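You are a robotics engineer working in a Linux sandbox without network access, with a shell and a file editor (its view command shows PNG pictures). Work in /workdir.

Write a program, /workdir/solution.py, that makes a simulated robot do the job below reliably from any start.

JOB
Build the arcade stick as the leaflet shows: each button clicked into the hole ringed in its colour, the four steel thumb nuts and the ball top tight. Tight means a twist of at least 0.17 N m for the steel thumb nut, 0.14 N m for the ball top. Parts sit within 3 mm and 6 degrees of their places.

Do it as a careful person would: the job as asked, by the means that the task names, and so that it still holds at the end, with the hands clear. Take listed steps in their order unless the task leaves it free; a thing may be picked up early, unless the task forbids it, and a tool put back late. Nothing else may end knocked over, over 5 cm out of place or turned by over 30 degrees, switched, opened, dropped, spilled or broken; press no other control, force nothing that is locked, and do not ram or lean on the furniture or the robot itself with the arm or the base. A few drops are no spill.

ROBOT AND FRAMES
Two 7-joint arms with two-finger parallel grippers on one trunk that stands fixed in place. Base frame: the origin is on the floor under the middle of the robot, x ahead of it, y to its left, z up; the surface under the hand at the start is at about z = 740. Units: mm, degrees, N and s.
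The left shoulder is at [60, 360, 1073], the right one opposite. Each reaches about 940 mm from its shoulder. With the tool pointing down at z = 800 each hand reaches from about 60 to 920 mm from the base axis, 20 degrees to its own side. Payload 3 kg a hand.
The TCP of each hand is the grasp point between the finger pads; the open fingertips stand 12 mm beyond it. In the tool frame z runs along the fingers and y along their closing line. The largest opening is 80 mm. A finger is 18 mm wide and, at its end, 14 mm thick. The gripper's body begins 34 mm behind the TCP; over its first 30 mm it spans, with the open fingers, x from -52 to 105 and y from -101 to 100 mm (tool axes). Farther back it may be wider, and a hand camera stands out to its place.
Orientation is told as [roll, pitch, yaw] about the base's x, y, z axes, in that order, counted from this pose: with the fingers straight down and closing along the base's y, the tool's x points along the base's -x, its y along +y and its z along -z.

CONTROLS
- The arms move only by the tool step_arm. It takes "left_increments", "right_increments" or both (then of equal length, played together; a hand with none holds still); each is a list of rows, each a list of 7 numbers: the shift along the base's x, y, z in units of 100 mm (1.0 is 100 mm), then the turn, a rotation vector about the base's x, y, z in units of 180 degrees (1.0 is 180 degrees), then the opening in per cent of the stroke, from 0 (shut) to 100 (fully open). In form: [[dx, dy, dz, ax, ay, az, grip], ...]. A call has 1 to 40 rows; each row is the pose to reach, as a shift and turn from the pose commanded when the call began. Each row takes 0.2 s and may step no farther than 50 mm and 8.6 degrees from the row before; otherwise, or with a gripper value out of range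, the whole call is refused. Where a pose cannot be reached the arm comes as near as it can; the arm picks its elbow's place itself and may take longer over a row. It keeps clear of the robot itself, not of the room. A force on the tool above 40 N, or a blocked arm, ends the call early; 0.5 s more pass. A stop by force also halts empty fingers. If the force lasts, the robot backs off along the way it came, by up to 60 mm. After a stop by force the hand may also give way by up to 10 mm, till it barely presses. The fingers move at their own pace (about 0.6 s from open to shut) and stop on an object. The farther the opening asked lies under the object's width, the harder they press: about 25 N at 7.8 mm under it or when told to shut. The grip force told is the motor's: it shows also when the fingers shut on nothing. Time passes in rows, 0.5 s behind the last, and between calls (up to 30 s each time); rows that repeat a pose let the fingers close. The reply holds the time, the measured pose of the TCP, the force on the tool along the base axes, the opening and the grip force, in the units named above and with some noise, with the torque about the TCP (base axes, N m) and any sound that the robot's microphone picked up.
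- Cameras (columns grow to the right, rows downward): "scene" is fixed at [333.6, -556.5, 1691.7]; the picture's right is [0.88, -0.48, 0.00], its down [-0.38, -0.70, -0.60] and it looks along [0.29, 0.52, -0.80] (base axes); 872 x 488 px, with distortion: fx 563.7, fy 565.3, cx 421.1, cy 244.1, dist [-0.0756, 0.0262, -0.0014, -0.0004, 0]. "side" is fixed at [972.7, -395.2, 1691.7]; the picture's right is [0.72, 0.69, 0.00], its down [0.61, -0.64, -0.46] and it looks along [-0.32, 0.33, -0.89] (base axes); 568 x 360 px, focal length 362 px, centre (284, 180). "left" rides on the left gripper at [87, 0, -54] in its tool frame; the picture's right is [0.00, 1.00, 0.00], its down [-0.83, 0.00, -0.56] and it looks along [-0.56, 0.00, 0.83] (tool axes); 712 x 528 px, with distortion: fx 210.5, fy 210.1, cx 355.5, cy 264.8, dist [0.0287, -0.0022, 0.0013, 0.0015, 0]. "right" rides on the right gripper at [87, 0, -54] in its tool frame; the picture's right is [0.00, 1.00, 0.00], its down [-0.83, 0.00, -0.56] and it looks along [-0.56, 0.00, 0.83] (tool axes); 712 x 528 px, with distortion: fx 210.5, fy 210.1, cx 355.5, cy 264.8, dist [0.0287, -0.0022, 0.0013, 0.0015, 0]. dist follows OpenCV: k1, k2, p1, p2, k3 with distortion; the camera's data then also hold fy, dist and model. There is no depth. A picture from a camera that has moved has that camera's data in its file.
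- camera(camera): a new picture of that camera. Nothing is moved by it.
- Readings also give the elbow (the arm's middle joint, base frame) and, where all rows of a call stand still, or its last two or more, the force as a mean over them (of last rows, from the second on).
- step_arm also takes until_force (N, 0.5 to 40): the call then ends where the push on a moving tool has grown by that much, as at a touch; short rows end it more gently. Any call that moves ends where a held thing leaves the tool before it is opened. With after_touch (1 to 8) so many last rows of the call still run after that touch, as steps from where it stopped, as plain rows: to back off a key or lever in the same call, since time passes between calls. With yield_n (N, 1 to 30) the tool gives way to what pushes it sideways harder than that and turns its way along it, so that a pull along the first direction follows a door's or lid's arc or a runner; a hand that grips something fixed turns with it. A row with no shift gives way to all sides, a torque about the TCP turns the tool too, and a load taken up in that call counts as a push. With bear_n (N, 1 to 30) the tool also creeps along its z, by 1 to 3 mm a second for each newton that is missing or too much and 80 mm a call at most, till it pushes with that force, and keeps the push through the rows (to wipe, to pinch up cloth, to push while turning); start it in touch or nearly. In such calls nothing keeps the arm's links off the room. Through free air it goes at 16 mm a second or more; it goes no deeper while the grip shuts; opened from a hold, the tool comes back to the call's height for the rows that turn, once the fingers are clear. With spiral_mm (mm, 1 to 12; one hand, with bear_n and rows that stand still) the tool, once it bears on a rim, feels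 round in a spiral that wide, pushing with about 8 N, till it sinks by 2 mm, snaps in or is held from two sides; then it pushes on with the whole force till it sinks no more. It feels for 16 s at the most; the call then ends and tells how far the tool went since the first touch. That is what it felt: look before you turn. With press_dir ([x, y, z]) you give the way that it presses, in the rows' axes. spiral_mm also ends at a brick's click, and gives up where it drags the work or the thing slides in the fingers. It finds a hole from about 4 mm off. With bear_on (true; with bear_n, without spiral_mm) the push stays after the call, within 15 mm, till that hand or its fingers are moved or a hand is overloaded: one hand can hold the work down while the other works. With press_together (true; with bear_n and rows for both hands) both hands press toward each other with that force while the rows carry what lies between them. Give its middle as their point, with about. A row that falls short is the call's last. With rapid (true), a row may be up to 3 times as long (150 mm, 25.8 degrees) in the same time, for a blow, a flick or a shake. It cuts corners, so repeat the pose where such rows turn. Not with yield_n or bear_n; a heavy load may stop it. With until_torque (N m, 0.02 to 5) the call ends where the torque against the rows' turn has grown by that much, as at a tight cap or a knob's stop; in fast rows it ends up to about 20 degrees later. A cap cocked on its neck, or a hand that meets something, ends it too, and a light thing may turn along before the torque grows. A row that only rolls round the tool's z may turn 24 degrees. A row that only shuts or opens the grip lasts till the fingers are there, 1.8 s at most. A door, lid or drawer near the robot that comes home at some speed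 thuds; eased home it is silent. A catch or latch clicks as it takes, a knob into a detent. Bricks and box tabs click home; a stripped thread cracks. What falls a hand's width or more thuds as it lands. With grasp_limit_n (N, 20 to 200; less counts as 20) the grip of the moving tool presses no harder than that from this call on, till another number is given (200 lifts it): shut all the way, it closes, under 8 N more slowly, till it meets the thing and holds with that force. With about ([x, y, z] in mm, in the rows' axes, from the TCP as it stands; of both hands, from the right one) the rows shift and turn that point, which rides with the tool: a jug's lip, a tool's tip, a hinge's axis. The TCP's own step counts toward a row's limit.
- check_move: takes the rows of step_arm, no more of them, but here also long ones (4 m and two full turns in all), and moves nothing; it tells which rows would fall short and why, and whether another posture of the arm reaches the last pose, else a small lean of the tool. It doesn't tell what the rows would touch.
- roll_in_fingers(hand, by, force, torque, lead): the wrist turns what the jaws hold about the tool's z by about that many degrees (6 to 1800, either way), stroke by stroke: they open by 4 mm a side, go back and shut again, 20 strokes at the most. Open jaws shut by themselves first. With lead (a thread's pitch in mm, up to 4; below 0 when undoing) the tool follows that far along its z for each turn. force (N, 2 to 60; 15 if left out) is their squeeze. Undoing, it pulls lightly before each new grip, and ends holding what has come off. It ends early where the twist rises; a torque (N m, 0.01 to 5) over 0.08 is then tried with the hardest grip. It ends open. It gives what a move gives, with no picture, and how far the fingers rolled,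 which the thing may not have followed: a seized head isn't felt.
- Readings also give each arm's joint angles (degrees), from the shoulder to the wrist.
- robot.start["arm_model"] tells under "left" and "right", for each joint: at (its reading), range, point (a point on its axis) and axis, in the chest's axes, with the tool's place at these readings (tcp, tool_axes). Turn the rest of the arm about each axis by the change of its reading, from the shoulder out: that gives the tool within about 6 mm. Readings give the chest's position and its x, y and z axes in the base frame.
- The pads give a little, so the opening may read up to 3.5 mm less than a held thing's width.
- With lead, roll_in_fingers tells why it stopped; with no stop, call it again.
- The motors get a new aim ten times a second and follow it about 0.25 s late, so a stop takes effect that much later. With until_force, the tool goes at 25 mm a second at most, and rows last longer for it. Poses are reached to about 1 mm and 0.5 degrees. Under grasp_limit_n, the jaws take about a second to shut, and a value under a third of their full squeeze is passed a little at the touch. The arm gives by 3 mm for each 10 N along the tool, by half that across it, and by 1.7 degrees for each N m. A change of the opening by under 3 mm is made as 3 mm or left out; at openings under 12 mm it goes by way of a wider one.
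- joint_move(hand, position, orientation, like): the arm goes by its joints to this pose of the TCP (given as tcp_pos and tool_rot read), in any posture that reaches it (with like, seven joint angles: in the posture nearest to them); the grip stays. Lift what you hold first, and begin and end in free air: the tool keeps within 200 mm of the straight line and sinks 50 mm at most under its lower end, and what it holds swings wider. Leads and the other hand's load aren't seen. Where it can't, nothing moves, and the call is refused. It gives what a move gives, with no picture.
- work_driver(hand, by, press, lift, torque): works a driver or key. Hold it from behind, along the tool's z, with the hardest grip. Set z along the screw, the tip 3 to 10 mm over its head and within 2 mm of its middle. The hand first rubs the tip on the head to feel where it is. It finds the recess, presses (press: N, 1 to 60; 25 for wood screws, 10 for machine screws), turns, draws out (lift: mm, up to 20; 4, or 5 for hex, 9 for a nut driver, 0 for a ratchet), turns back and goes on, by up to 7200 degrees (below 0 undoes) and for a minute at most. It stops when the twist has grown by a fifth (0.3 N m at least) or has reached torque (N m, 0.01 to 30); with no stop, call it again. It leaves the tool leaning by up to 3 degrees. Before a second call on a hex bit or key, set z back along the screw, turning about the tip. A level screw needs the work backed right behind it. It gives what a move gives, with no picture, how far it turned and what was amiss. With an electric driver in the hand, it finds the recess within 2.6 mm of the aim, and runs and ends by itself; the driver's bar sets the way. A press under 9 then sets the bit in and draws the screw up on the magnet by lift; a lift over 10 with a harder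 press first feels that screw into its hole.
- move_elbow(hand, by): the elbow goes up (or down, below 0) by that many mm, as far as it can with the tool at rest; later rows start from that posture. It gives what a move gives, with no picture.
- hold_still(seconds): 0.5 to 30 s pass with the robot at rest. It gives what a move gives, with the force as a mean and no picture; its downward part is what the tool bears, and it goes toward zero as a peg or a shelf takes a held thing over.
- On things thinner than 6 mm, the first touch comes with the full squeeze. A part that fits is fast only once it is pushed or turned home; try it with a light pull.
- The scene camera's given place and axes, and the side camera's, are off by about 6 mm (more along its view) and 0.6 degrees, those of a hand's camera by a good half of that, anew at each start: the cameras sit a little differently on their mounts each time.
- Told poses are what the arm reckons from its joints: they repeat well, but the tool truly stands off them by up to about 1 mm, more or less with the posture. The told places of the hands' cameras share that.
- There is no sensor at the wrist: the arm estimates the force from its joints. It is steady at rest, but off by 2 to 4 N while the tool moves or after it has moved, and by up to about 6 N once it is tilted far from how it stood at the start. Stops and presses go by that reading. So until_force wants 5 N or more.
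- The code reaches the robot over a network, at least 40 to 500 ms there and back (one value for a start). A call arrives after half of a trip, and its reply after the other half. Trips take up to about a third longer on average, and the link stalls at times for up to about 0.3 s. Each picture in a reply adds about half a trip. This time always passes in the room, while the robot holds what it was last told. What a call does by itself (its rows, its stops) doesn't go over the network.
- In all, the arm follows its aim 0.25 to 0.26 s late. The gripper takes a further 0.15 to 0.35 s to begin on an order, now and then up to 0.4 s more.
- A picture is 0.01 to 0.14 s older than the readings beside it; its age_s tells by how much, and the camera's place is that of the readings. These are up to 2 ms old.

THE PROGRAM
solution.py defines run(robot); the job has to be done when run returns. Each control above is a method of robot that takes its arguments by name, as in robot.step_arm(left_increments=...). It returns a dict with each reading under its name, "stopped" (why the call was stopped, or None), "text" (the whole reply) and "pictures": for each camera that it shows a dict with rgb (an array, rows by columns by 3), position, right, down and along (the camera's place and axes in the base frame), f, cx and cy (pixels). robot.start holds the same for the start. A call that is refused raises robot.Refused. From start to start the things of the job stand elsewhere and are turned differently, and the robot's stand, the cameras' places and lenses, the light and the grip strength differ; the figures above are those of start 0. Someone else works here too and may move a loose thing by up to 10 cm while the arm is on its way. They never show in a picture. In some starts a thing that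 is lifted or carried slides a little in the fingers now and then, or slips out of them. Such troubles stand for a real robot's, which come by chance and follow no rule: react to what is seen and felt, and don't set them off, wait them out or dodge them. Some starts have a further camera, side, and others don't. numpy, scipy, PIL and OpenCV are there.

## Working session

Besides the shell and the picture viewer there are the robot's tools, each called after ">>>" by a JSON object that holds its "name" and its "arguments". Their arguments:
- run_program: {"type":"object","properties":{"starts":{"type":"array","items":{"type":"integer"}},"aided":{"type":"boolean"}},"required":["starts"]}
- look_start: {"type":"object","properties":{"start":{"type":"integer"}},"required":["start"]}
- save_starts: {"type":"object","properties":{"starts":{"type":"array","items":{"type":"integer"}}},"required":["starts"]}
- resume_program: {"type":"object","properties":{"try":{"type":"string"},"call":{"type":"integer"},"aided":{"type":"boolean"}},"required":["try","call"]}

Start 0 reads:
time_s: 0.0
left_tcp_pos: [554.0, 226.3, 1013.6]
left_tool_rot: [0.0, 0.0, 0.0]
left_contact_force: [0.0, 0.0, 0.0]
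left_moment: [0.0, 0.0, 0.0]
left_grip_width: 80.0
left_finger_force: 0.1
left_joint angles: [10.1, -2.2, 5.1, 130.2, 0.2, 52.0, 14.9]
left_elbow: [127.9, 340.8, 1392.0]
right_tcp_pos: [474.8, -228.0, 1036.1]
right_tool_rot: [0.0, 0.0, 0.1]
right_contact_force: [0.0, 0.0, 0.0]
right_moment: [0.0, 0.0, 0.0]
right_grip_width: 80.0
right_finger_force: 0.1
right_joint angles: [9.5, -17.1, 7.9, 142.5, 2.9, 54.5, 15.4]
right_elbow: [44.0, -351.1, 1398.9]
chest position: [-0.0, -0.1, 1073.0]
chest axes: [[1.0, 0.0004, 0.0], [-0.0004, 1.0, 0.0], [0.0, 0.0, 1.0]]
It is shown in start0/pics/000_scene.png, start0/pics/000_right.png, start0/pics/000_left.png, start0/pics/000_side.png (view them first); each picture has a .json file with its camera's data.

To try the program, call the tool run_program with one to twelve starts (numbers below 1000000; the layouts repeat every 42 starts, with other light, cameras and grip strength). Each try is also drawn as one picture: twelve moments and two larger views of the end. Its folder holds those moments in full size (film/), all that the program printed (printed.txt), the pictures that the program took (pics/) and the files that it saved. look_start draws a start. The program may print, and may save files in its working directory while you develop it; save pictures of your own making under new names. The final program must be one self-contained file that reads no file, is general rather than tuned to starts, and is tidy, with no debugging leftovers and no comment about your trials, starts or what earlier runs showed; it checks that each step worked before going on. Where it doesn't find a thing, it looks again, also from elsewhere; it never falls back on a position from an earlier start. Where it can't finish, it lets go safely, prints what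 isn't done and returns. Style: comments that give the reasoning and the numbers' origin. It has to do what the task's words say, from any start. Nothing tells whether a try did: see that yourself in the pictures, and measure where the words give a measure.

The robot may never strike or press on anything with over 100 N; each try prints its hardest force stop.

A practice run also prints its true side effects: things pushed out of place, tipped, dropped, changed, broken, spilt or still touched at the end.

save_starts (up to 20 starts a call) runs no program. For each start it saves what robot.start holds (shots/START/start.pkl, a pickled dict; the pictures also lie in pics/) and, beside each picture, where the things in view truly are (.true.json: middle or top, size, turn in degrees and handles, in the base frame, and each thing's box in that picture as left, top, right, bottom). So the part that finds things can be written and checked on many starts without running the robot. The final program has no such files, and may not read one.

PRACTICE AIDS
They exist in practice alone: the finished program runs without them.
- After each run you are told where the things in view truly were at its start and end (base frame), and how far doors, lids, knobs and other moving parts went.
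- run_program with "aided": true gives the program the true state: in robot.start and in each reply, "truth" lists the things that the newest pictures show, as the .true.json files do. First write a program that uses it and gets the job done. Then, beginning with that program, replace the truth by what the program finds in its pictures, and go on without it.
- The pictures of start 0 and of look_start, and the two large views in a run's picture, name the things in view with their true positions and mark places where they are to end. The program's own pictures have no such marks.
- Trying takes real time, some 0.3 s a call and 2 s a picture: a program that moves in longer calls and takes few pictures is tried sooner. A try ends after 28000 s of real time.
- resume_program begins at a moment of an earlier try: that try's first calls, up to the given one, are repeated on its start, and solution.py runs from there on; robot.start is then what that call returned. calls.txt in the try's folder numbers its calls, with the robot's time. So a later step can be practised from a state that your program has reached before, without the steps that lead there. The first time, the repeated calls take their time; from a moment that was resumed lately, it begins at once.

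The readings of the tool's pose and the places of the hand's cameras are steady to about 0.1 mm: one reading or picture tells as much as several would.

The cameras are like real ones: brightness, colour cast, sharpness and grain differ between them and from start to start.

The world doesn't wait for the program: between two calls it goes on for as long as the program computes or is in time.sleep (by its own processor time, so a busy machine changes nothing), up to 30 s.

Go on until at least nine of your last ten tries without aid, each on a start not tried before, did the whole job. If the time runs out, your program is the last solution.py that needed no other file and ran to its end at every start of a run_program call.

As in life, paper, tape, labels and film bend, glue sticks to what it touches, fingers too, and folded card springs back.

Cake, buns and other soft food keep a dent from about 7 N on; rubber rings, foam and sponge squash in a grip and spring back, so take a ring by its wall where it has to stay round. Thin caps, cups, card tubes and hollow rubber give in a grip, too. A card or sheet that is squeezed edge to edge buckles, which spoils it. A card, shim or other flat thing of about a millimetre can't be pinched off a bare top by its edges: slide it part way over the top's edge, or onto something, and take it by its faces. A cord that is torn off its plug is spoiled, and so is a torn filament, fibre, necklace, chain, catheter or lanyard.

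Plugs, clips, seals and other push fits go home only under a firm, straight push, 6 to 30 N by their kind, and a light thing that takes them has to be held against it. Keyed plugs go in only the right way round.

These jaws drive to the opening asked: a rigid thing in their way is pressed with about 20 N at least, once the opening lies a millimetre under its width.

```bash
cd /workdir; ls -laR . | head -50; cat start0/pics/*.json; nproc; free -g; python3 -c "import cv2, numpy, scipy, sys; print(cv2.__version__, numpy.__version__, scipy.__version__, sys.version)"
```

```text
.:
total 16
drwxr-xr-x  4 agent agent 4096 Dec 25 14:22 .
drwxr-xr-x 22 root  root  4096 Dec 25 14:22 ..
drwxr-xr-x  2 agent agent 4096 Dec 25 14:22 pics
drwxr-xr-x  3 agent agent 4096 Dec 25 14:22 start0

./pics:
total 8
drwxr-xr-x 2 agent agent 4096 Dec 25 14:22 .
drwxr-xr-x 4 agent agent 4096 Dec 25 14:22 ..

./start0:
total 12
drwxr-xr-x 3 agent agent 4096 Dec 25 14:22 .
drwxr-xr-x 4 agent agent 4096 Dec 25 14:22 ..
drwxr-xr-x 2 agent agent 4096 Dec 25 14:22 pics

./start0/pics:
total 1792
drwxr-xr-x 2 agent agent   4096 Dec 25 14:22 .
drwxr-xr-x 3 agent agent   4096 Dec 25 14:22 ..
-rw-r--r-- 1 agent agent    272 Jan  1  1970 000_left.json
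-rw-r--r-- 1 agent agent 448922 Jan  1  1970 000_left.png
-rw-r--r-- 1 agent agent    273 Jan  1  1970 000_right.json
-rw-r--r-- 1 agent agent 417759 Jan  1  1970 000_right.png
-rw-r--r-- 1 agent agent    277 Jan  1  1970 000_scene.json
-rw-r--r-- 1 agent agent 628902 Jan  1  1970 000_scene.png
-rw-r--r-- 1 agent agent    196 Jan  1  1970 000_side.json
-rw-r--r-- 1 agent agent 310094 Jan  1  1970 000_side.png
{"position": [467.1, 226.5, 1066.6], "right": [0.0013, 1.0, 0.0002], "down": [0.8273, -0.0011, 0.5617], "along": [0.5617, -0.0005, -0.8273], "f": 210.5, "cx": 355.5, "cy": 264.8, "fy": 210.1, "dist": [0.0287, -0.0022, 0.0013, 0.0015, 0], "model": "radial", "age_s": 0.022}{"position": [388.1, -228.6, 1089.6], "right": [-0.0002, 1.0, 0.0004], "down": [0.8277, -0.0001, 0.5611], "along": [0.5611, 0.0004, -0.8277], "f": 210.5, "cx": 355.5, "cy": 264.8, "fy": 210.1, "dist": [0.0287, -0.0022, 0.0013, 0.0015, 0], "model": "radial", "age_s": 0.045}{"position": [333.6, -556.5, 1691.7], "right": [0.8775, -0.4797, 0.0], "down": [-0.3848, -0.7039, -0.5971], "along": [0.2864, 0.5239, -0.8022], "f": 563.7, "cx": 421.1, "cy": 244.1, "fy": 565.3, "dist": [-0.0756, 0.0262, -0.0014, -0.0004, 0], "model": "radial", "age_s": 0.105}{"position": [972.7, -395.2, 1691.7], "right": [0.7225, 0.6913, 0.0], "down": [0.6127, -0.6404, -0.4631], "along": [-0.3202, 0.3346, -0.8863], "f": 361.9, "cx": 284.0, "cy": 180.0, "age_s": 0.109}2
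               total        used        free      shared  buff/cache   available
Mem:               3           0           3           0           0           3
Swap:              0           0           0
4.12.0 2.3.5 1.16.1 3.13.15 (main, Aug  5 2026, 12:25:43) [GCC 15.3.0]
```

View /workdir/start0/pics/000_scene.png

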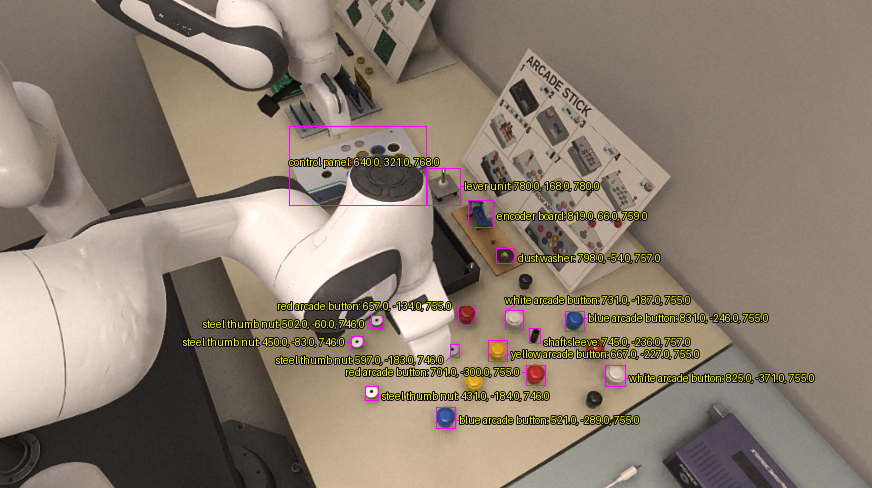

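View /workdir/start0/pics/000_right.png

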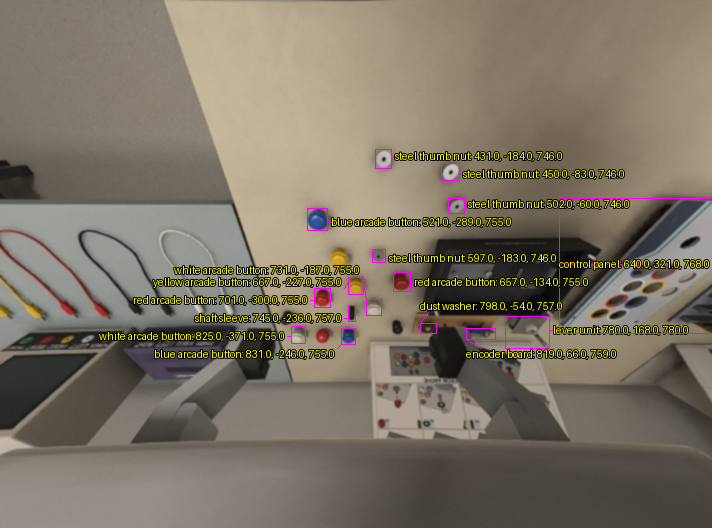

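View /workdir/start0/pics/000_left.png

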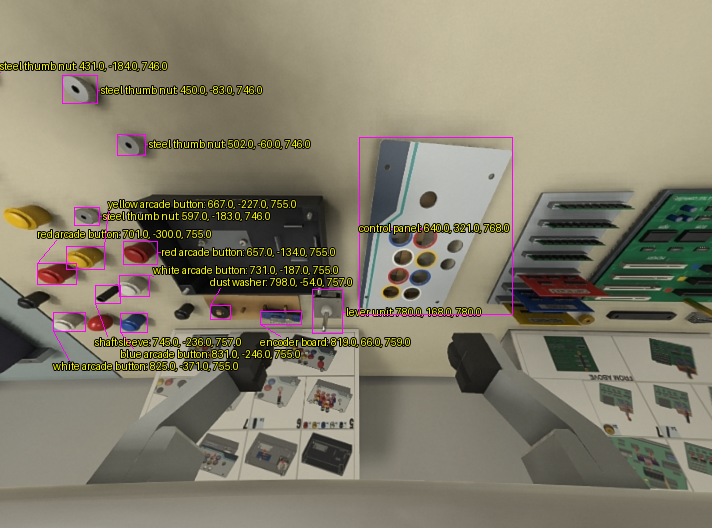

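View /workdir/start0/pics/000_side.png

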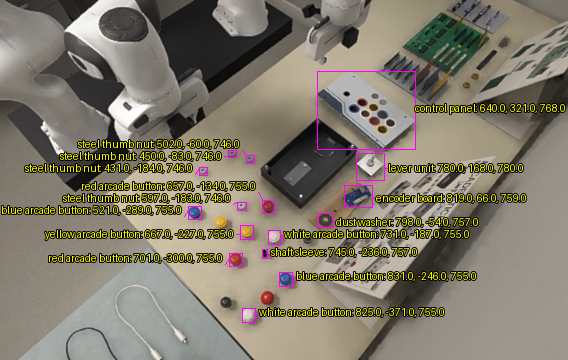

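>>> {"name": "save_starts", "arguments": {"starts": [0,1,2,3,4,5,6,7,8,9,10,11,12,13,14,15,16,17,18,19]}}

```text
shots/0: start.pkl, pics/000_scene.true.json, pics/000_right.true.json, pics/000_left.true.json, pics/000_side.true.json
shots/1: start.pkl, pics/000_scene.true.json, pics/000_right.true.json, pics/000_left.true.json, pics/000_side.true.json
shots/2: start.pkl, pics/000_scene.true.json, pics/000_right.true.json, pics/000_left.true.json, pics/000_side.true.json
shots/3: start.pkl, pics/000_scene.true.json, pics/000_right.true.json, pics/000_left.true.json, pics/000_side.true.json
shots/4: start.pkl, pics/000_scene.true.json, pics/000_right.true.json, pics/000_left.true.json, pics/000_side.true.json
shots/5: start.pkl, pics/000_scene.true.json, pics/000_right.true.json, pics/000_left.true.json, pics/000_side.true.json
shots/6: start.pkl, pics/000_scene.true.json, pics/000_right.true.json, pics/000_left.true.json, pics/000_side.true.json
shots/7: start.pkl, pics/000_scene.true.json, pics/000_right.true.json, pics/000_left.true.json, pics/000_side.true.json
shots/8: start.pkl, pics/000_scene.true.json, pics/000_right.true.json, pics/000_left.true.json, pics/000_side.true.json
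shots/9: start.pkl, pics/000_scene.true.json, pics/000_right.true.json, pics/000_left.true.json, pics/000_side.true.json
shots/10: start.pkl, pics/000_scene.true.json, pics/000_right.true.json, pics/000_left.true.json, pics/000_side.true.json
shots/11: start.pkl, pics/000_scene.true.json, pics/000_right.true.json, pics/000_left.true.json, pics/000_side.true.json
shots/12: start.pkl, pics/000_scene.true.json, pics/000_right.true.json, pics/000_left.true.json, pics/000_side.true.json
shots/13: start.pkl, pics/000_scene.true.json, pics/000_right.true.json, pics/000_left.true.json, pics/000_side.true.json
shots/14: start.pkl, pics/000_scene.true.json, pics/000_right.true.json, pics/000_left.true.json, pics/000_side.true.json
shots/15: start.pkl, pics/000_scene.true.json, pics/000_right.true.json, pics/000_left.true.json, pics/000_side.true.json
shots/16: start.pkl, pics/000_scene.true.json, pics/000_right.true.json, pics/000_left.true.json, pics/000_side.true.json
shots/17: start.pkl, pics/000_scene.true.json, pics/000_right.true.json, pics/000_left.true.json, pics/000_side.true.json
shots/18: start.pkl, pics/000_scene.true.json, pics/000_right.true.json, pics/000_left.true.json, pics/000_side.true.json
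shots/19: start.pkl, pics/000_scene.true.json, pics/000_right.true.json, pics/000_left.true.json, pics/000_side.true.json
```

```bash
cd /workdir; ls shots/0 shots/0/pics; cat shots/0/pics/000_side.true.json; echo; python3 -c "
import pickle
s=pickle.load(open('shots/0/start.pkl','rb'))
for k,v in s.items():
    if k=='pictures':
        for c,p in v.items(): print(c,{a:(b if a!='rgb' else b.shape) for a,b in p.items()})
    else: print(k,':',v)
"
```

```text
shots/0:
pics
start.pkl

shots/0/pics:
000_left.json
000_left.png
000_left.true.json
000_right.json
000_right.png
000_right.true.json
000_scene.json
000_scene.png
000_scene.true.json
000_side.json
000_side.png
000_side.true.json
{"time_s": 0.0, "things": [{"name": "lever unit", "centre": [780.0, 168.0, 780.0], "size": [56.0, 56.0, 81.0], "yaw": -93.0, "tilt": 0, "foot_top_z": [740.0, 821.0], "box": [356, 153, 384, 180]}, {"name": "encoder board", "centre": [819.0, 66.0, 759.0], "size": [80.0, 36.0, 12.0], "yaw": 74.0, "tilt": 21, "foot_top_z": [744.0, 775.0], "box": [344, 185, 372, 207]}, {"name": "shaft sleeve", "centre": [745.0, -236.0, 757.0], "size": [14.0, 14.0, 35.0], "yaw": 2.0, "tilt": 0, "foot_top_z": [740.0, 775.0], "box": [262, 249, 267, 258]}, {"name": "dust washer", "centre": [798.0, -54.0, 757.0], "size": [38.0, 38.0, 2.0], "yaw": -91.0, "tilt": 0, "foot_top_z": [756.0, 758.0], "box": [318, 213, 332, 227]}, {"name": "control panel", "centre": [640.0, 321.0, 768.0], "size": [284.0, 160.0, 4.0], "yaw": -5.0, "tilt": 0, "foot_top_z": [766.0, 770.0], "box": [317, 71, 415, 149]}, {"name": "steel thumb nut", "centre": [597.0, -183.0, 746.0], "size": [22.0, 22.0, 13.0], "yaw": 176.0, "tilt": 0, "foot_top_z": [740.0, 753.0], "box": [237, 202, 246, 210]}, {"name": "steel thumb nut", "centre": [502.0, -60.0, 746.0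], "size": [22.0, 22.0, 13.0], "yaw": 147.0, "tilt": 0, "foot_top_z": [740.0, 753.0], "box": [246, 155, 254, 163]}, {"name": "steel thumb nut", "centre": [431.0, -184.0, 746.0], "size": [22.0, 22.0, 13.0], "yaw": 165.0, "tilt": 0, "foot_top_z": [740.0, 753.0], "box": [199, 167, 207, 175]}, {"name": "steel thumb nut", "centre": [450.0, -83.0, 746.0], "size": [22.0, 22.0, 13.0], "yaw": -133.0, "tilt": 0, "foot_top_z": [740.0, 753.0], "box": [228, 150, 236, 157]}, {"name": "red arcade button", "centre": [701.0, -300.0, 755.0], "size": [33.0, 33.0, 30.0], "yaw": 42.0, "tilt": 0, "foot_top_z": [740.0, 770.0], "box": [229, 253, 242, 266]}, {"name": "yellow arcade button", "centre": [667.0, -227.0, 755.0], "size": [33.0, 33.0, 30.0], "yaw": -96.0, "tilt": 0, "foot_top_z": [740.0, 770.0], "box": [240, 225, 253, 239]}, {"name": "blue arcade button", "centre": [831.0, -246.0, 755.0], "size": [33.0, 33.0, 30.0], "yaw": 111.0, "tilt": 0, "foot_top_z": [740.0, 770.0], "box": [279, 272, 292, 286]}, {"name": "white arcade button", "centre": [825.0, -371.0, 755.0], "size": [33.0, 33.0, 30.0], "yaw": 86.0, "tilt": 0, "foot_top_z": [740.0, 770.0], "box": [242, 308, 255, 322]}, {"name": "blue arcade button", "centre": [521.0, -289.0, 755.0], "size": [33.0, 33.0, 30.0], "yaw": 172.0, "tilt": 0, "foot_top_z": [740.0, 770.0], "box": [188, 206, 201, 219]}, {"name": "white arcade button", "centre": [731.0, -187.0, 755.0], "size": [33.0, 33.0, 30.0], "yaw": 168.0, "tilt": 0, "foot_top_z": [740.0, 770.0], "box": [268, 230, 280, 244]}, {"name": "red arcade button", "centre": [657.0, -134.0, 755.0], "size": [33.0, 33.0, 30.0], "yaw": -95.0, "tilt": 0, "foot_top_z": [740.0, 770.0], "box": [262, 200, 274, 213]}]}
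stopped : None
text : time_s: 0.0
left_tcp_pos: [554.0, 226.3, 1013.6]
left_tool_rot: [0.0, 0.0, 0.0]
left_contact_force: [0.0, 0.0, 0.0]
left_moment: [0.0, 0.0, 0.0]
left_grip_width: 80.0
left_finger_force: 0.1
left_joint angles: [10.1, -2.2, 5.1, 130.2, 0.2, 52.0, 14.9]
left_elbow: [127.9, 340.8, 1392.0]
right_tcp_pos: [474.8, -228.0, 1036.1]
right_tool_rot: [0.0, 0.0, 0.1]
right_contact_force: [0.0, 0.0, 0.0]
right_moment: [0.0, 0.0, 0.0]
right_grip_width: 80.0
right_finger_force: 0.1
right_joint angles: [9.5, -17.1, 7.9, 142.5, 2.9, 54.5, 15.4]
right_elbow: [44.0, -351.1, 1398.9]
chest position: [-0.0, -0.1, 1073.0]
chest axes: [[1.0, 0.0004, 0.0], [-0.0004, 1.0, 0.0], [0.0, 0.0, 1.0]]
time_s : 0.0
left_tcp_pos : [554.0, 226.3, 1013.6]
left_tool_rot : [0.0, 0.0, 0.0]
left_contact_force : [0.0, 0.0, 0.0]
left_moment : [0.0, 0.0, 0.0]
left_grip_width : 80.0
left_finger_force : 0.1
left_joint angles : [10.1, -2.2, 5.1, 130.2, 0.2, 52.0, 14.9]
left_elbow : [127.9, 340.8, 1392.0]
right_tcp_pos : [474.8, -228.0, 1036.1]
right_tool_rot : [0.0, 0.0, 0.1]
right_contact_force : [0.0, 0.0, 0.0]
right_moment : [0.0, 0.0, 0.0]
right_grip_width : 80.0
right_finger_force : 0.1
right_joint angles : [9.5, -17.1, 7.9, 142.5, 2.9, 54.5, 15.4]
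right_elbow : [44.0, -351.1, 1398.9]
chest position : [-0.0, -0.1, 1073.0]
chest axes : [[1.0, 0.0004, 0.0], [-0.0004, 1.0, 0.0], [0.0, 0.0, 1.0]]
scene {'position': array([ 333.6, -556.5, 1691.7]), 'right': array([ 0.8775, -0.4797,  0.    ]), 'down': array([-0.3848, -0.7039, -0.5971]), 'along': array([ 0.2864,  0.5239, -0.8022]), 'f': 563.7, 'cx': 421.1, 'cy': 244.1, 'fy': 565.3, 'dist': array([-0.0756,  0.0262, -0.0014, -0.0004,  0.    ]), 'model': 'radial', 'age_s': 0.105, 'rgb': (488, 872, 3)}
right {'position': array([ 388.1, -228.6, 1089.6]), 'right': array([-2.e-04,  1.e+00,  4.e-04]), 'down': array([ 8.277e-01, -1.000e-04,  5.611e-01]), 'along': array([ 5.611e-01,  4.000e-04, -8.277e-01]), 'f': 210.5, 'cx': 355.5, 'cy': 264.8, 'fy': 210.1, 'dist': array([ 0.0287, -0.0022,  0.0013,  0.0015,  0.    ]), 'model': 'radial', 'age_s': 0.045, 'rgb': (528, 712, 3)}
left {'position': array([ 467.1,  226.5, 1066.6]), 'right': array([1.3e-03, 1.0e+00, 2.0e-04]), 'down': array([ 0.8273, -0.0011,  0.5617]), 'along': array([ 5.617e-01, -5.000e-04, -8.273e-01]), 'f': 210.5, 'cx': 355.5, 'cy': 264.8, 'fy': 210.1, 'dist': array([ 0.0287, -0.0022,  0.0013,  0.0015,  0.    ]), 'model': 'radial', 'age_s': 0.022, 'rgb': (528, 712, 3)}
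side {'position': array([ 972.7, -395.2, 1691.7]), 'right': array([0.7225, 0.6913, 0.    ]), 'down': array([ 0.6127, -0.6404, -0.4631]), 'along': array([-0.3202,  0.3346, -0.8863]), 'f': 361.9, 'cx': 284.0, 'cy': 180.0, 'age_s': 0.109, 'rgb': (360, 568, 3)}
arm_model : {'left': {'at': [10.06, -2.19, 5.06, 130.19, 0.24, 51.97, 14.93], 'range': [[-164.0, 164.0], [-99.0, 99.0], [-164.0, 164.0], [6.0, 174.0], [-164.0, 164.0], [-33.0, 179.0], [-209.0, 119.0]], 'point': [[60.0, 360.0, 0.0], [60.0, 360.0, 0.0], [48.1, 362.1, 315.8], [127.7, 340.6, 318.9], [469.0, 249.0, 147.4], [469.0, 249.0, 147.4], [554.0, 226.3, 40.5]], 'axis': [[0.0, 0.0, -1.0], [0.1747, 0.9846, 0.0], [0.0376, -0.0067, -0.9993], [0.2607, 0.9654, 0.0034], [-0.7612, 0.2034, 0.6158], [0.2582, 0.9661, 0.0], [-0.0003, 0.0001, 1.0]], 'slides': [False, False, False, False, False, False, False], 'tcp': [554.1, 226.3, -59.5], 'tool_axes': [[-1.0, 0.0005, -0.0003], [0.0005, 1.0, -0.0001], [0.0003, -0.0001, -1.0]]}, 'right': {'at': [9.49, -17.1, 7.92, 142.48, 2.87, 54.52, 15.36], 'range': [[-164.0, 164.0], [-99.0, 99.0], [-164.0, 164.0], [6.0, 174.0], [-164.0, 164.0], [-33.0, 179.0], [-209.0, 119.0]], 'point': [[60.0, -360.0, 0.0], [60.0, -360.0, 0.0], [-31.7, -375.3, 302.0], [43.5, -351.2, 326.1], [389.9, -251.5, 170.2], [389.9, -251.5, 170.2], [474.7, -228.1, 63.1]], 'axis': [[0.0, 0.0, 1.0], [-0.1649, 0.9863, 0.0], [-0.29, -0.0485, 0.9558], [-0.2932, 0.9552, -0.0405], [0.7849, 0.2163, -0.5807], [-0.2655, 0.9641, 0.0003], [-0.0004, 0.0002, -1.0]], 'slides': [False, False, False, False, False, False, False], 'tcp': [474.7, -228.1, -36.9], 'tool_axes': [[-1.0, -0.0007, 0.0004], [-0.0007, 1.0, 0.0002], [-0.0004, 0.0002, -1.0]]}}
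```

View /workdir/shots/0/pics/000_scene.png

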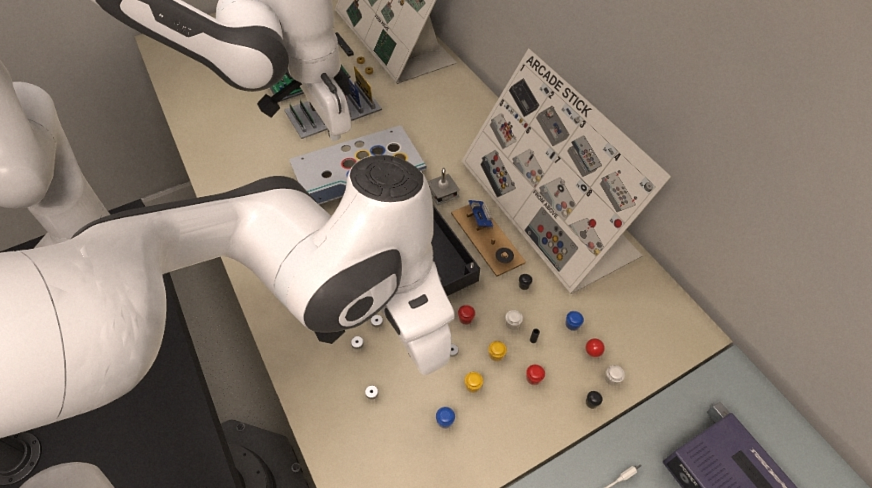

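```bash
cd /workdir; cat > tl.py <<'E'
import json,glob,sys
def things(s):
    out={}
    for f in sorted(glob.glob(f'shots/{s}/pics/*.true.json')):
        for t in json.load(open(f))['things']:
            out[(t['name'],tuple(t.get('centre',t.get('top',[]))))]=t
    return list(out.values())
if __name__=='__main__':
    for s in sys.argv[1:]:
        print('start',s)
        for t in sorted(things(s),key=lambda t:t['name']):
            print('  ',{k:v for k,v in t.items() if k!='box'})
E
python3 tl.py 0 1 2; python3 - <<'E'
import cv2,numpy as np
ims=[cv2.resize(cv2.imread(f'/workdir/shots/{s}/pics/000_scene.png'),(654,366),interpolation=cv2.INTER_AREA) for s in range(1,13)]
cv2.imwrite('/workdir/pics/m.png',np.vstack([np.hstack(ims[i*3:i*3+3]) for i in range(4)]))
E
```

```text
start 0
   {'name': 'blue arcade button', 'centre': [831.0, -246.0, 755.0], 'size': [33.0, 33.0, 30.0], 'yaw': 111.0, 'tilt': 0, 'foot_top_z': [740.0, 770.0]}
   {'name': 'blue arcade button', 'centre': [521.0, -289.0, 755.0], 'size': [33.0, 33.0, 30.0], 'yaw': 172.0, 'tilt': 0, 'foot_top_z': [740.0, 770.0]}
   {'name': 'control panel', 'centre': [640.0, 321.0, 768.0], 'size': [284.0, 160.0, 4.0], 'yaw': -5.0, 'tilt': 0, 'foot_top_z': [766.0, 770.0]}
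   {'name': 'dust washer', 'centre': [798.0, -54.0, 757.0], 'size': [38.0, 38.0, 2.0], 'yaw': -91.0, 'tilt': 0, 'foot_top_z': [756.0, 758.0]}
   {'name': 'encoder board', 'centre': [819.0, 66.0, 759.0], 'size': [80.0, 36.0, 12.0], 'yaw': 74.0, 'tilt': 21, 'foot_top_z': [744.0, 775.0]}
   {'name': 'lever unit', 'centre': [780.0, 168.0, 780.0], 'size': [56.0, 56.0, 81.0], 'yaw': -93.0, 'tilt': 0, 'foot_top_z': [740.0, 821.0]}
   {'name': 'red arcade button', 'centre': [701.0, -300.0, 755.0], 'size': [33.0, 33.0, 30.0], 'yaw': 42.0, 'tilt': 0, 'foot_top_z': [740.0, 770.0]}
   {'name': 'red arcade button', 'centre': [657.0, -134.0, 755.0], 'size': [33.0, 33.0, 30.0], 'yaw': -95.0, 'tilt': 0, 'foot_top_z': [740.0, 770.0]}
   {'name': 'shaft sleeve', 'centre': [745.0, -236.0, 757.0], 'size': [14.0, 14.0, 35.0], 'yaw': 2.0, 'tilt': 0, 'foot_top_z': [740.0, 775.0]}
   {'name': 'steel thumb nut', 'centre': [597.0, -183.0, 746.0], 'size': [22.0, 22.0, 13.0], 'yaw': 176.0, 'tilt': 0, 'foot_top_z': [740.0, 753.0]}
   {'name': 'steel thumb nut', 'centre': [502.0, -60.0, 746.0], 'size': [22.0, 22.0, 13.0], 'yaw': 147.0, 'tilt': 0, 'foot_top_z': [740.0, 753.0]}
   {'name': 'steel thumb nut', 'centre': [431.0, -184.0, 746.0], 'size': [22.0, 22.0, 13.0], 'yaw': 165.0, 'tilt': 0, 'foot_top_z': [740.0, 753.0]}
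   {'name': 'steel thumb nut', 'centre': [450.0, -83.0, 746.0], 'size': [22.0, 22.0, 13.0], 'yaw': -133.0, 'tilt': 0, 'foot_top_z': [740.0, 753.0]}
   {'name': 'white arcade button', 'centre': [825.0, -371.0, 755.0], 'size': [33.0, 33.0, 30.0], 'yaw': 86.0, 'tilt': 0, 'foot_top_z': [740.0, 770.0]}
   {'name': 'white arcade button', 'centre': [731.0, -187.0, 755.0], 'size': [33.0, 33.0, 30.0], 'yaw': 168.0, 'tilt': 0, 'foot_top_z': [740.0, 770.0]}
   {'name': 'yellow arcade button', 'centre': [667.0, -227.0, 755.0], 'size': [33.0, 33.0, 30.0], 'yaw': -96.0, 'tilt': 0, 'foot_top_z': [740.0, 770.0]}
start 1
   {'name': 'blue arcade button', 'centre': [378.0, 52.0, 755.0], 'size': [33.0, 33.0, 30.0], 'yaw': 12.0, 'tilt': 0, 'foot_top_z': [740.0, 770.0]}
   {'name': 'blue arcade button', 'centre': [435.0, -60.0, 755.0], 'size': [33.0, 33.0, 30.0], 'yaw': -102.0, 'tilt': 0, 'foot_top_z': [740.0, 770.0]}
   {'name': 'control panel', 'centre': [571.0, 371.0, 768.0], 'size': [284.0, 160.0, 4.0], 'yaw': -6.0, 'tilt': 0, 'foot_top_z': [766.0, 770.0]}
   {'name': 'dust washer', 'centre': [763.0, -23.0, 757.0], 'size': [38.0, 38.0, 2.0], 'yaw': -85.0, 'tilt': 0, 'foot_top_z': [756.0, 758.0]}
   {'name': 'encoder board', 'centre': [741.0, 94.0, 758.0], 'size': [80.0, 36.0, 12.0], 'yaw': -10.0, 'tilt': 20, 'foot_top_z': [746.0, 769.0]}
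   {'name': 'lever unit', 'centre': [738.0, 211.0, 780.0], 'size': [56.0, 56.0, 81.0], 'yaw': 7.0, 'tilt': 0, 'foot_top_z': [740.0, 821.0]}
   {'name': 'red arcade button', 'centre': [756.0, -177.0, 755.0], 'size': [33.0, 33.0, 30.0], 'yaw': -3.0, 'tilt': 0, 'foot_top_z': [740.0, 770.0]}
   {'name': 'red arcade button', 'centre': [732.0, -100.0, 755.0], 'size': [33.0, 33.0, 30.0], 'yaw': -121.0, 'tilt': 0, 'foot_top_z': [740.0, 770.0]}
   {'name': 'shaft sleeve', 'centre': [661.0, -65.0, 757.0], 'size': [14.0, 14.0, 35.0], 'yaw': -50.0, 'tilt': 0, 'foot_top_z': [740.0, 775.0]}
   {'name': 'steel thumb nut', 'centre': [382.0, -180.0, 746.0], 'size': [22.0, 22.0, 13.0], 'yaw': -18.0, 'tilt': 0, 'foot_top_z': [740.0, 753.0]}
   {'name': 'steel thumb nut', 'centre': [523.0, -238.0, 746.0], 'size': [22.0, 22.0, 13.0], 'yaw': 149.0, 'tilt': 0, 'foot_top_z': [740.0, 753.0]}
   {'name': 'steel thumb nut', 'centre': [624.0, -197.0, 746.0], 'size': [22.0, 22.0, 13.0], 'yaw': -112.0, 'tilt': 0, 'foot_top_z': [740.0, 753.0]}
   {'name': 'steel thumb nut', 'centre': [703.0, -224.0, 746.0], 'size': [22.0, 22.0, 13.0], 'yaw': 82.0, 'tilt': 0, 'foot_top_z': [740.0, 753.0]}
   {'name': 'white arcade button', 'centre': [900.0, -200.0, 755.0], 'size': [33.0, 33.0, 30.0], 'yaw': 161.0, 'tilt': 0, 'foot_top_z': [740.0, 770.0]}
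   {'name': 'white arcade button', 'centre': [663.0, -142.0, 755.0], 'size': [33.0, 33.0, 30.0], 'yaw': -46.0, 'tilt': 0, 'foot_top_z': [740.0, 770.0]}
   {'name': 'yellow arcade button', 'centre': [538.0, -87.0, 755.0], 'size': [33.0, 33.0, 30.0], 'yaw': 76.0, 'tilt': 0, 'foot_top_z': [740.0, 770.0]}
start 2
   {'name': 'blue arcade button', 'centre': [437.0, -223.0, 755.0], 'size': [33.0, 33.0, 30.0], 'yaw': -78.0, 'tilt': 0, 'foot_top_z': [740.0, 770.0]}
   {'name': 'blue arcade button', 'centre': [390.0, 133.0, 755.0], 'size': [33.0, 33.0, 30.0], 'yaw': -144.0, 'tilt': 0, 'foot_top_z': [740.0, 770.0]}
   {'name': 'control panel', 'centre': [610.0, 404.0, 768.0], 'size': [284.0, 160.0, 4.0], 'yaw': -2.0, 'tilt': 0, 'foot_top_z': [766.0, 770.0]}
   {'name': 'dust washer', 'centre': [729.0, -10.0, 757.0], 'size': [38.0, 38.0, 2.0], 'yaw': -94.0, 'tilt': 0, 'foot_top_z': [756.0, 758.0]}
   {'name': 'encoder board', 'centre': [737.0, 100.0, 761.0], 'size': [80.0, 36.0, 12.0], 'yaw': -94.0, 'tilt': 0, 'foot_top_z': [755.0, 767.0]}
   {'name': 'lever unit', 'centre': [764.0, 248.0, 780.0], 'size': [56.0, 56.0, 81.0], 'yaw': -69.0, 'tilt': 0, 'foot_top_z': [740.0, 821.0]}
   {'name': 'red arcade button', 'centre': [401.0, -143.0, 755.0], 'size': [33.0, 33.0, 30.0], 'yaw': -108.0, 'tilt': 0, 'foot_top_z': [740.0, 770.0]}
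   {'name': 'red arcade button', 'centre': [684.0, -122.0, 755.0], 'size': [33.0, 33.0, 30.0], 'yaw': -121.0, 'tilt': 0, 'foot_top_z': [740.0, 770.0]}
   {'name': 'shaft sleeve', 'centre': [764.0, -177.0, 757.0], 'size': [14.0, 14.0, 35.0], 'yaw': 147.0, 'tilt': 0, 'foot_top_z': [740.0, 775.0]}
   {'name': 'steel thumb nut', 'centre': [348.0, -172.0, 746.0], 'size': [22.0, 22.0, 13.0], 'yaw': -85.0, 'tilt': 0, 'foot_top_z': [740.0, 753.0]}
   {'name': 'steel thumb nut', 'centre': [632.0, -110.0, 746.0], 'size': [22.0, 22.0, 13.0], 'yaw': 4.0, 'tilt': 0, 'foot_top_z': [740.0, 753.0]}
   {'name': 'steel thumb nut', 'centre': [649.0, -343.0, 746.0], 'size': [22.0, 22.0, 13.0], 'yaw': -6.0, 'tilt': 0, 'foot_top_z': [740.0, 753.0]}
   {'name': 'steel thumb nut', 'centre': [439.0, -314.0, 746.0], 'size': [22.0, 22.0, 13.0], 'yaw': 177.0, 'tilt': 0, 'foot_top_z': [740.0, 753.0]}
   {'name': 'white arcade button', 'centre': [776.0, -233.0, 755.0], 'size': [33.0, 33.0, 30.0], 'yaw': 3.0, 'tilt': 0, 'foot_top_z': [740.0, 770.0]}
   {'name': 'white arcade button', 'centre': [473.0, 10.0, 755.0], 'size': [33.0, 33.0, 30.0], 'yaw': 163.0, 'tilt': 0, 'foot_top_z': [740.0, 770.0]}
   {'name': 'yellow arcade button', 'centre': [557.0, -124.0, 755.0], 'size': [33.0, 33.0, 30.0], 'yaw': 64.0, 'tilt': 0, 'foot_top_z': [740.0, 770.0]}
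```

View /workdir/pics/m.png

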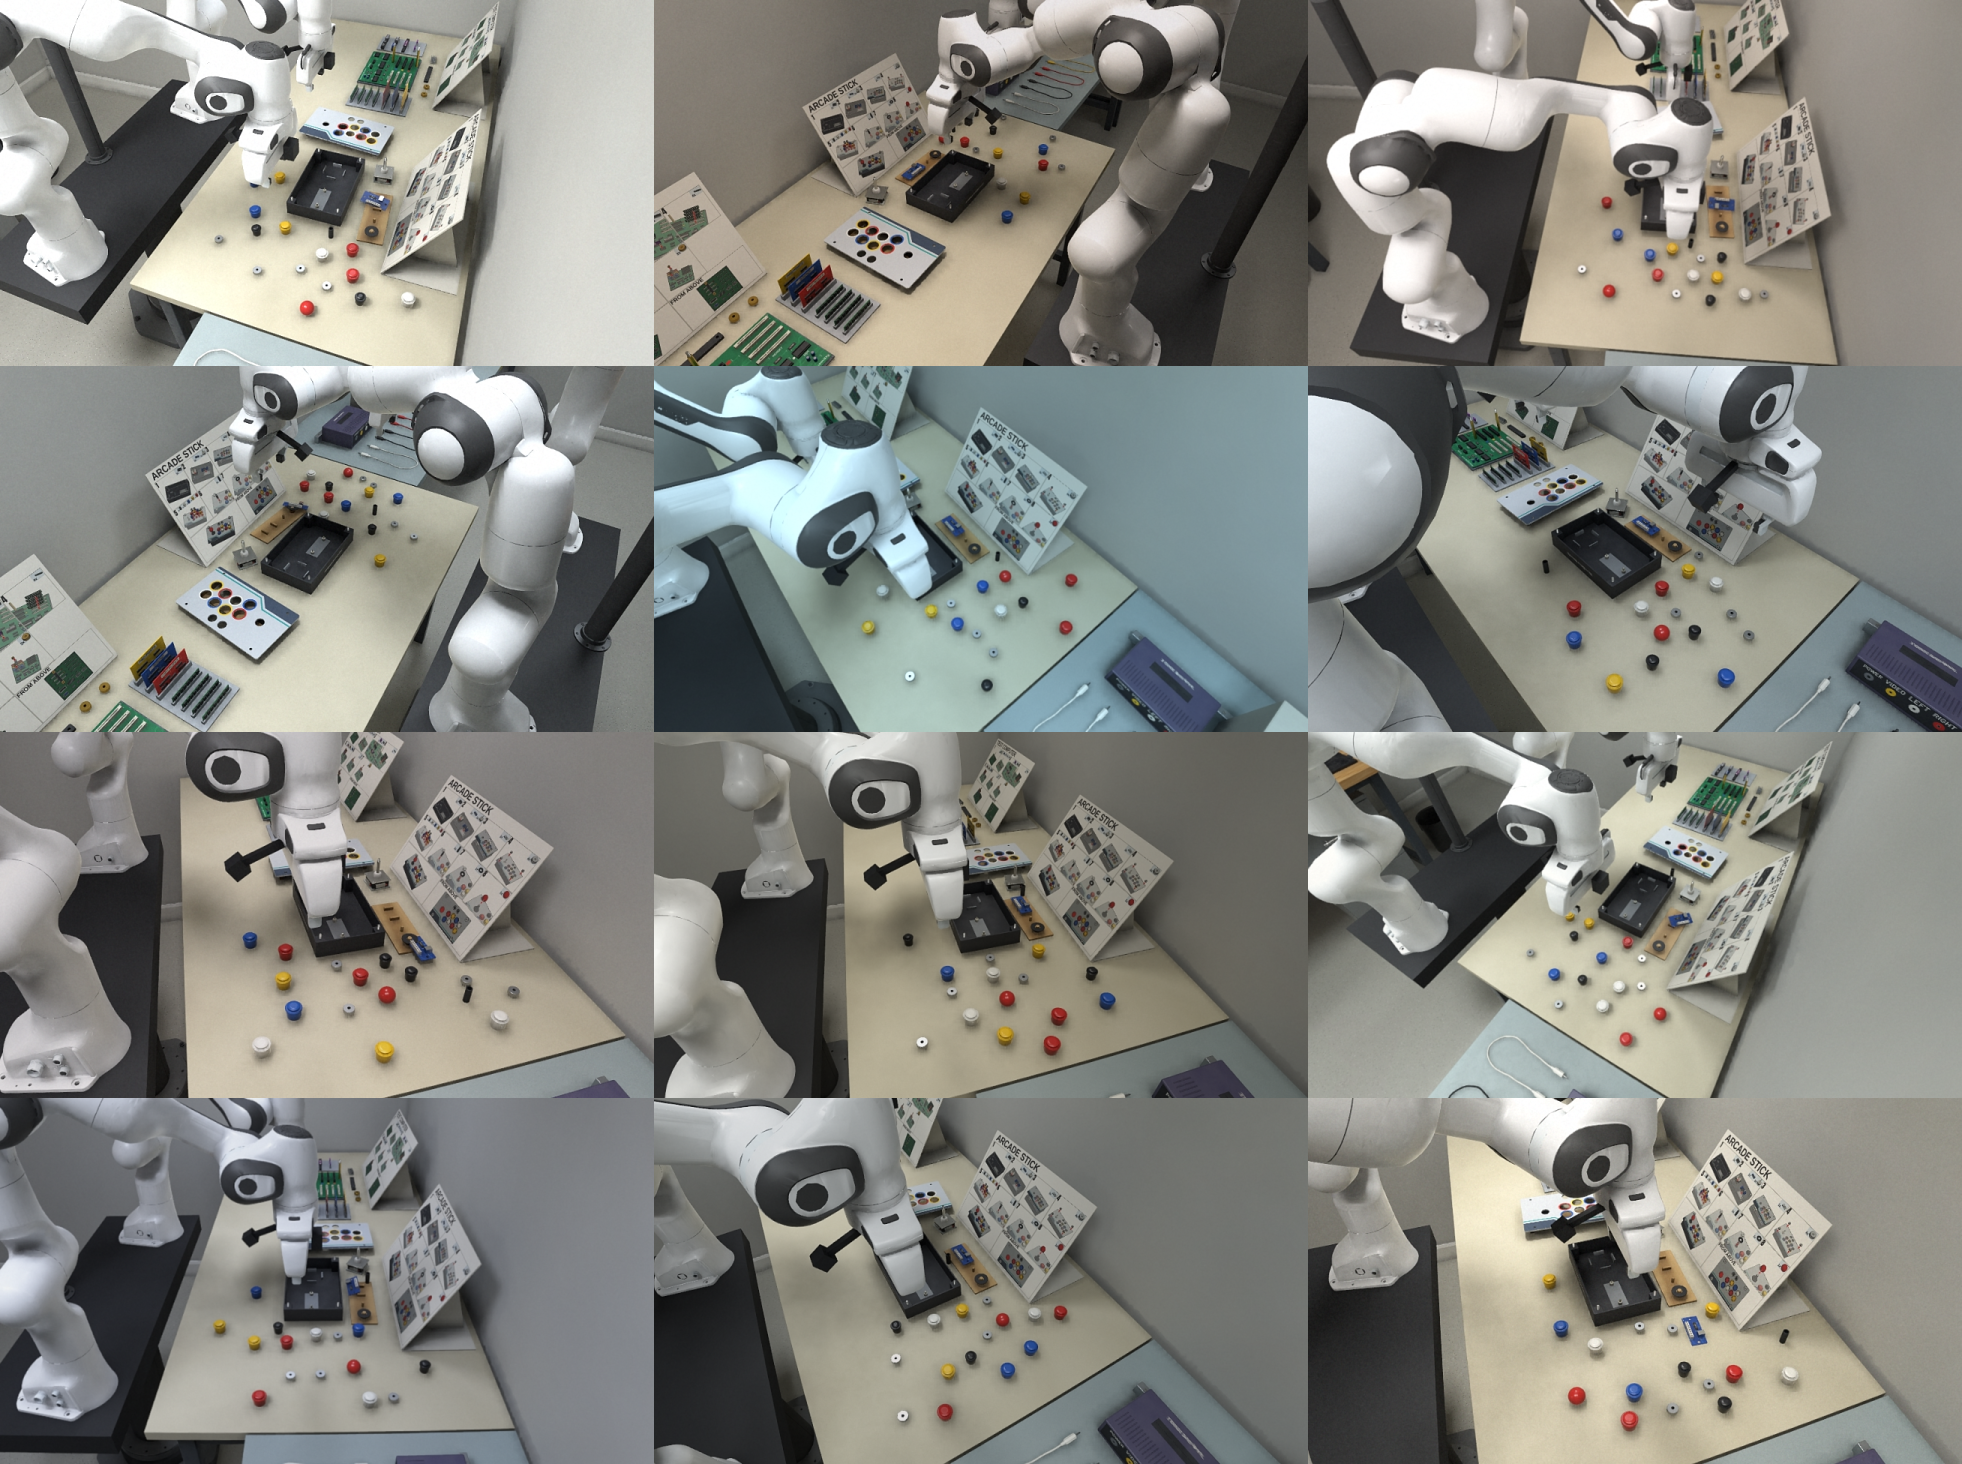

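>>> {"name": "save_starts", "arguments": {"starts": [20,21,22,23,24,25,26,27,28,29,30,31,32,33,34,35,36,37,38,39]}}

```text
shots/20: start.pkl, pics/000_scene.true.json, pics/000_right.true.json, pics/000_left.true.json, pics/000_side.true.json
shots/21: start.pkl, pics/000_scene.true.json, pics/000_right.true.json, pics/000_left.true.json, pics/000_side.true.json
shots/22: start.pkl, pics/000_scene.true.json, pics/000_right.true.json, pics/000_left.true.json, pics/000_side.true.json
shots/23: start.pkl, pics/000_scene.true.json, pics/000_right.true.json, pics/000_left.true.json, pics/000_side.true.json
shots/24: start.pkl, pics/000_scene.true.json, pics/000_right.true.json, pics/000_left.true.json, pics/000_side.true.json
shots/25: start.pkl, pics/000_scene.true.json, pics/000_right.true.json, pics/000_left.true.json, pics/000_side.true.json
shots/26: start.pkl, pics/000_scene.true.json, pics/000_right.true.json, pics/000_left.true.json, pics/000_side.true.json
shots/27: start.pkl, pics/000_scene.true.json, pics/000_right.true.json, pics/000_left.true.json, pics/000_side.true.json
shots/28: start.pkl, pics/000_scene.true.json, pics/000_right.true.json, pics/000_left.true.json, pics/000_side.true.json
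shots/29: start.pkl, pics/000_scene.true.json, pics/000_right.true.json, pics/000_left.true.json, pics/000_side.true.json
shots/30: start.pkl, pics/000_scene.true.json, pics/000_right.true.json, pics/000_left.true.json, pics/000_side.true.json
shots/31: start.pkl, pics/000_scene.true.json, pics/000_right.true.json, pics/000_left.true.json, pics/000_side.true.json
shots/32: start.pkl, pics/000_scene.true.json, pics/000_right.true.json, pics/000_left.true.json, pics/000_side.true.json
shots/33: start.pkl, pics/000_scene.true.json, pics/000_right.true.json, pics/000_left.true.json, pics/000_side.true.json
shots/34: start.pkl, pics/000_scene.true.json, pics/000_right.true.json, pics/000_left.true.json, pics/000_side.true.json
shots/35: start.pkl, pics/000_scene.true.json, pics/000_right.true.json, pics/000_left.true.json, pics/000_side.true.json
shots/36: start.pkl, pics/000_scene.true.json, pics/000_right.true.json, pics/000_left.true.json, pics/000_side.true.json
shots/37: start.pkl, pics/000_scene.true.json, pics/000_right.true.json, pics/000_left.true.json, pics/000_side.true.json
shots/38: start.pkl, pics/000_scene.true.json, pics/000_right.true.json, pics/000_left.true.json, pics/000_side.true.json
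shots/39: start.pkl, pics/000_scene.true.json, pics/000_right.true.json, pics/000_left.true.json, pics/000_side.true.json
```

>>> {"name": "save_starts", "arguments": {"starts": [40,41,42,43,44,45,46,47,48,49,54,84,85,86,91,96]}}

```text
shots/40: start.pkl, pics/000_scene.true.json, pics/000_right.true.json, pics/000_left.true.json, pics/000_side.true.json
shots/41: start.pkl, pics/000_scene.true.json, pics/000_right.true.json, pics/000_left.true.json, pics/000_side.true.json
shots/42: start.pkl, pics/000_scene.true.json, pics/000_right.true.json, pics/000_left.true.json, pics/000_side.true.json
shots/43: start.pkl, pics/000_scene.true.json, pics/000_right.true.json, pics/000_left.true.json, pics/000_side.true.json
shots/44: start.pkl, pics/000_scene.true.json, pics/000_right.true.json, pics/000_left.true.json, pics/000_side.true.json
shots/45: start.pkl, pics/000_scene.true.json, pics/000_right.true.json, pics/000_left.true.json, pics/000_side.true.json
shots/46: start.pkl, pics/000_scene.true.json, pics/000_right.true.json, pics/000_left.true.json, pics/000_side.true.json
shots/47: start.pkl, pics/000_scene.true.json, pics/000_right.true.json, pics/000_left.true.json, pics/000_side.true.json
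shots/48: start.pkl, pics/000_scene.true.json, pics/000_right.true.json, pics/000_left.true.json, pics/000_side.true.json
shots/49: start.pkl, pics/000_scene.true.json, pics/000_right.true.json, pics/000_left.true.json, pics/000_side.true.json
shots/54: start.pkl, pics/000_scene.true.json, pics/000_right.true.json, pics/000_left.true.json, pics/000_side.true.json
shots/84: start.pkl, pics/000_scene.true.json, pics/000_right.true.json, pics/000_left.true.json, pics/000_side.true.json
shots/85: start.pkl, pics/000_scene.true.json, pics/000_right.true.json, pics/000_left.true.json, pics/000_side.true.json
shots/86: start.pkl, pics/000_scene.true.json, pics/000_right.true.json, pics/000_left.true.json, pics/000_side.true.json
shots/91: start.pkl, pics/000_scene.true.json, pics/000_right.true.json, pics/000_left.true.json, pics/000_side.true.json
shots/96: start.pkl, pics/000_scene.true.json, pics/000_right.true.json, pics/000_left.true.json, pics/000_side.true.json
```

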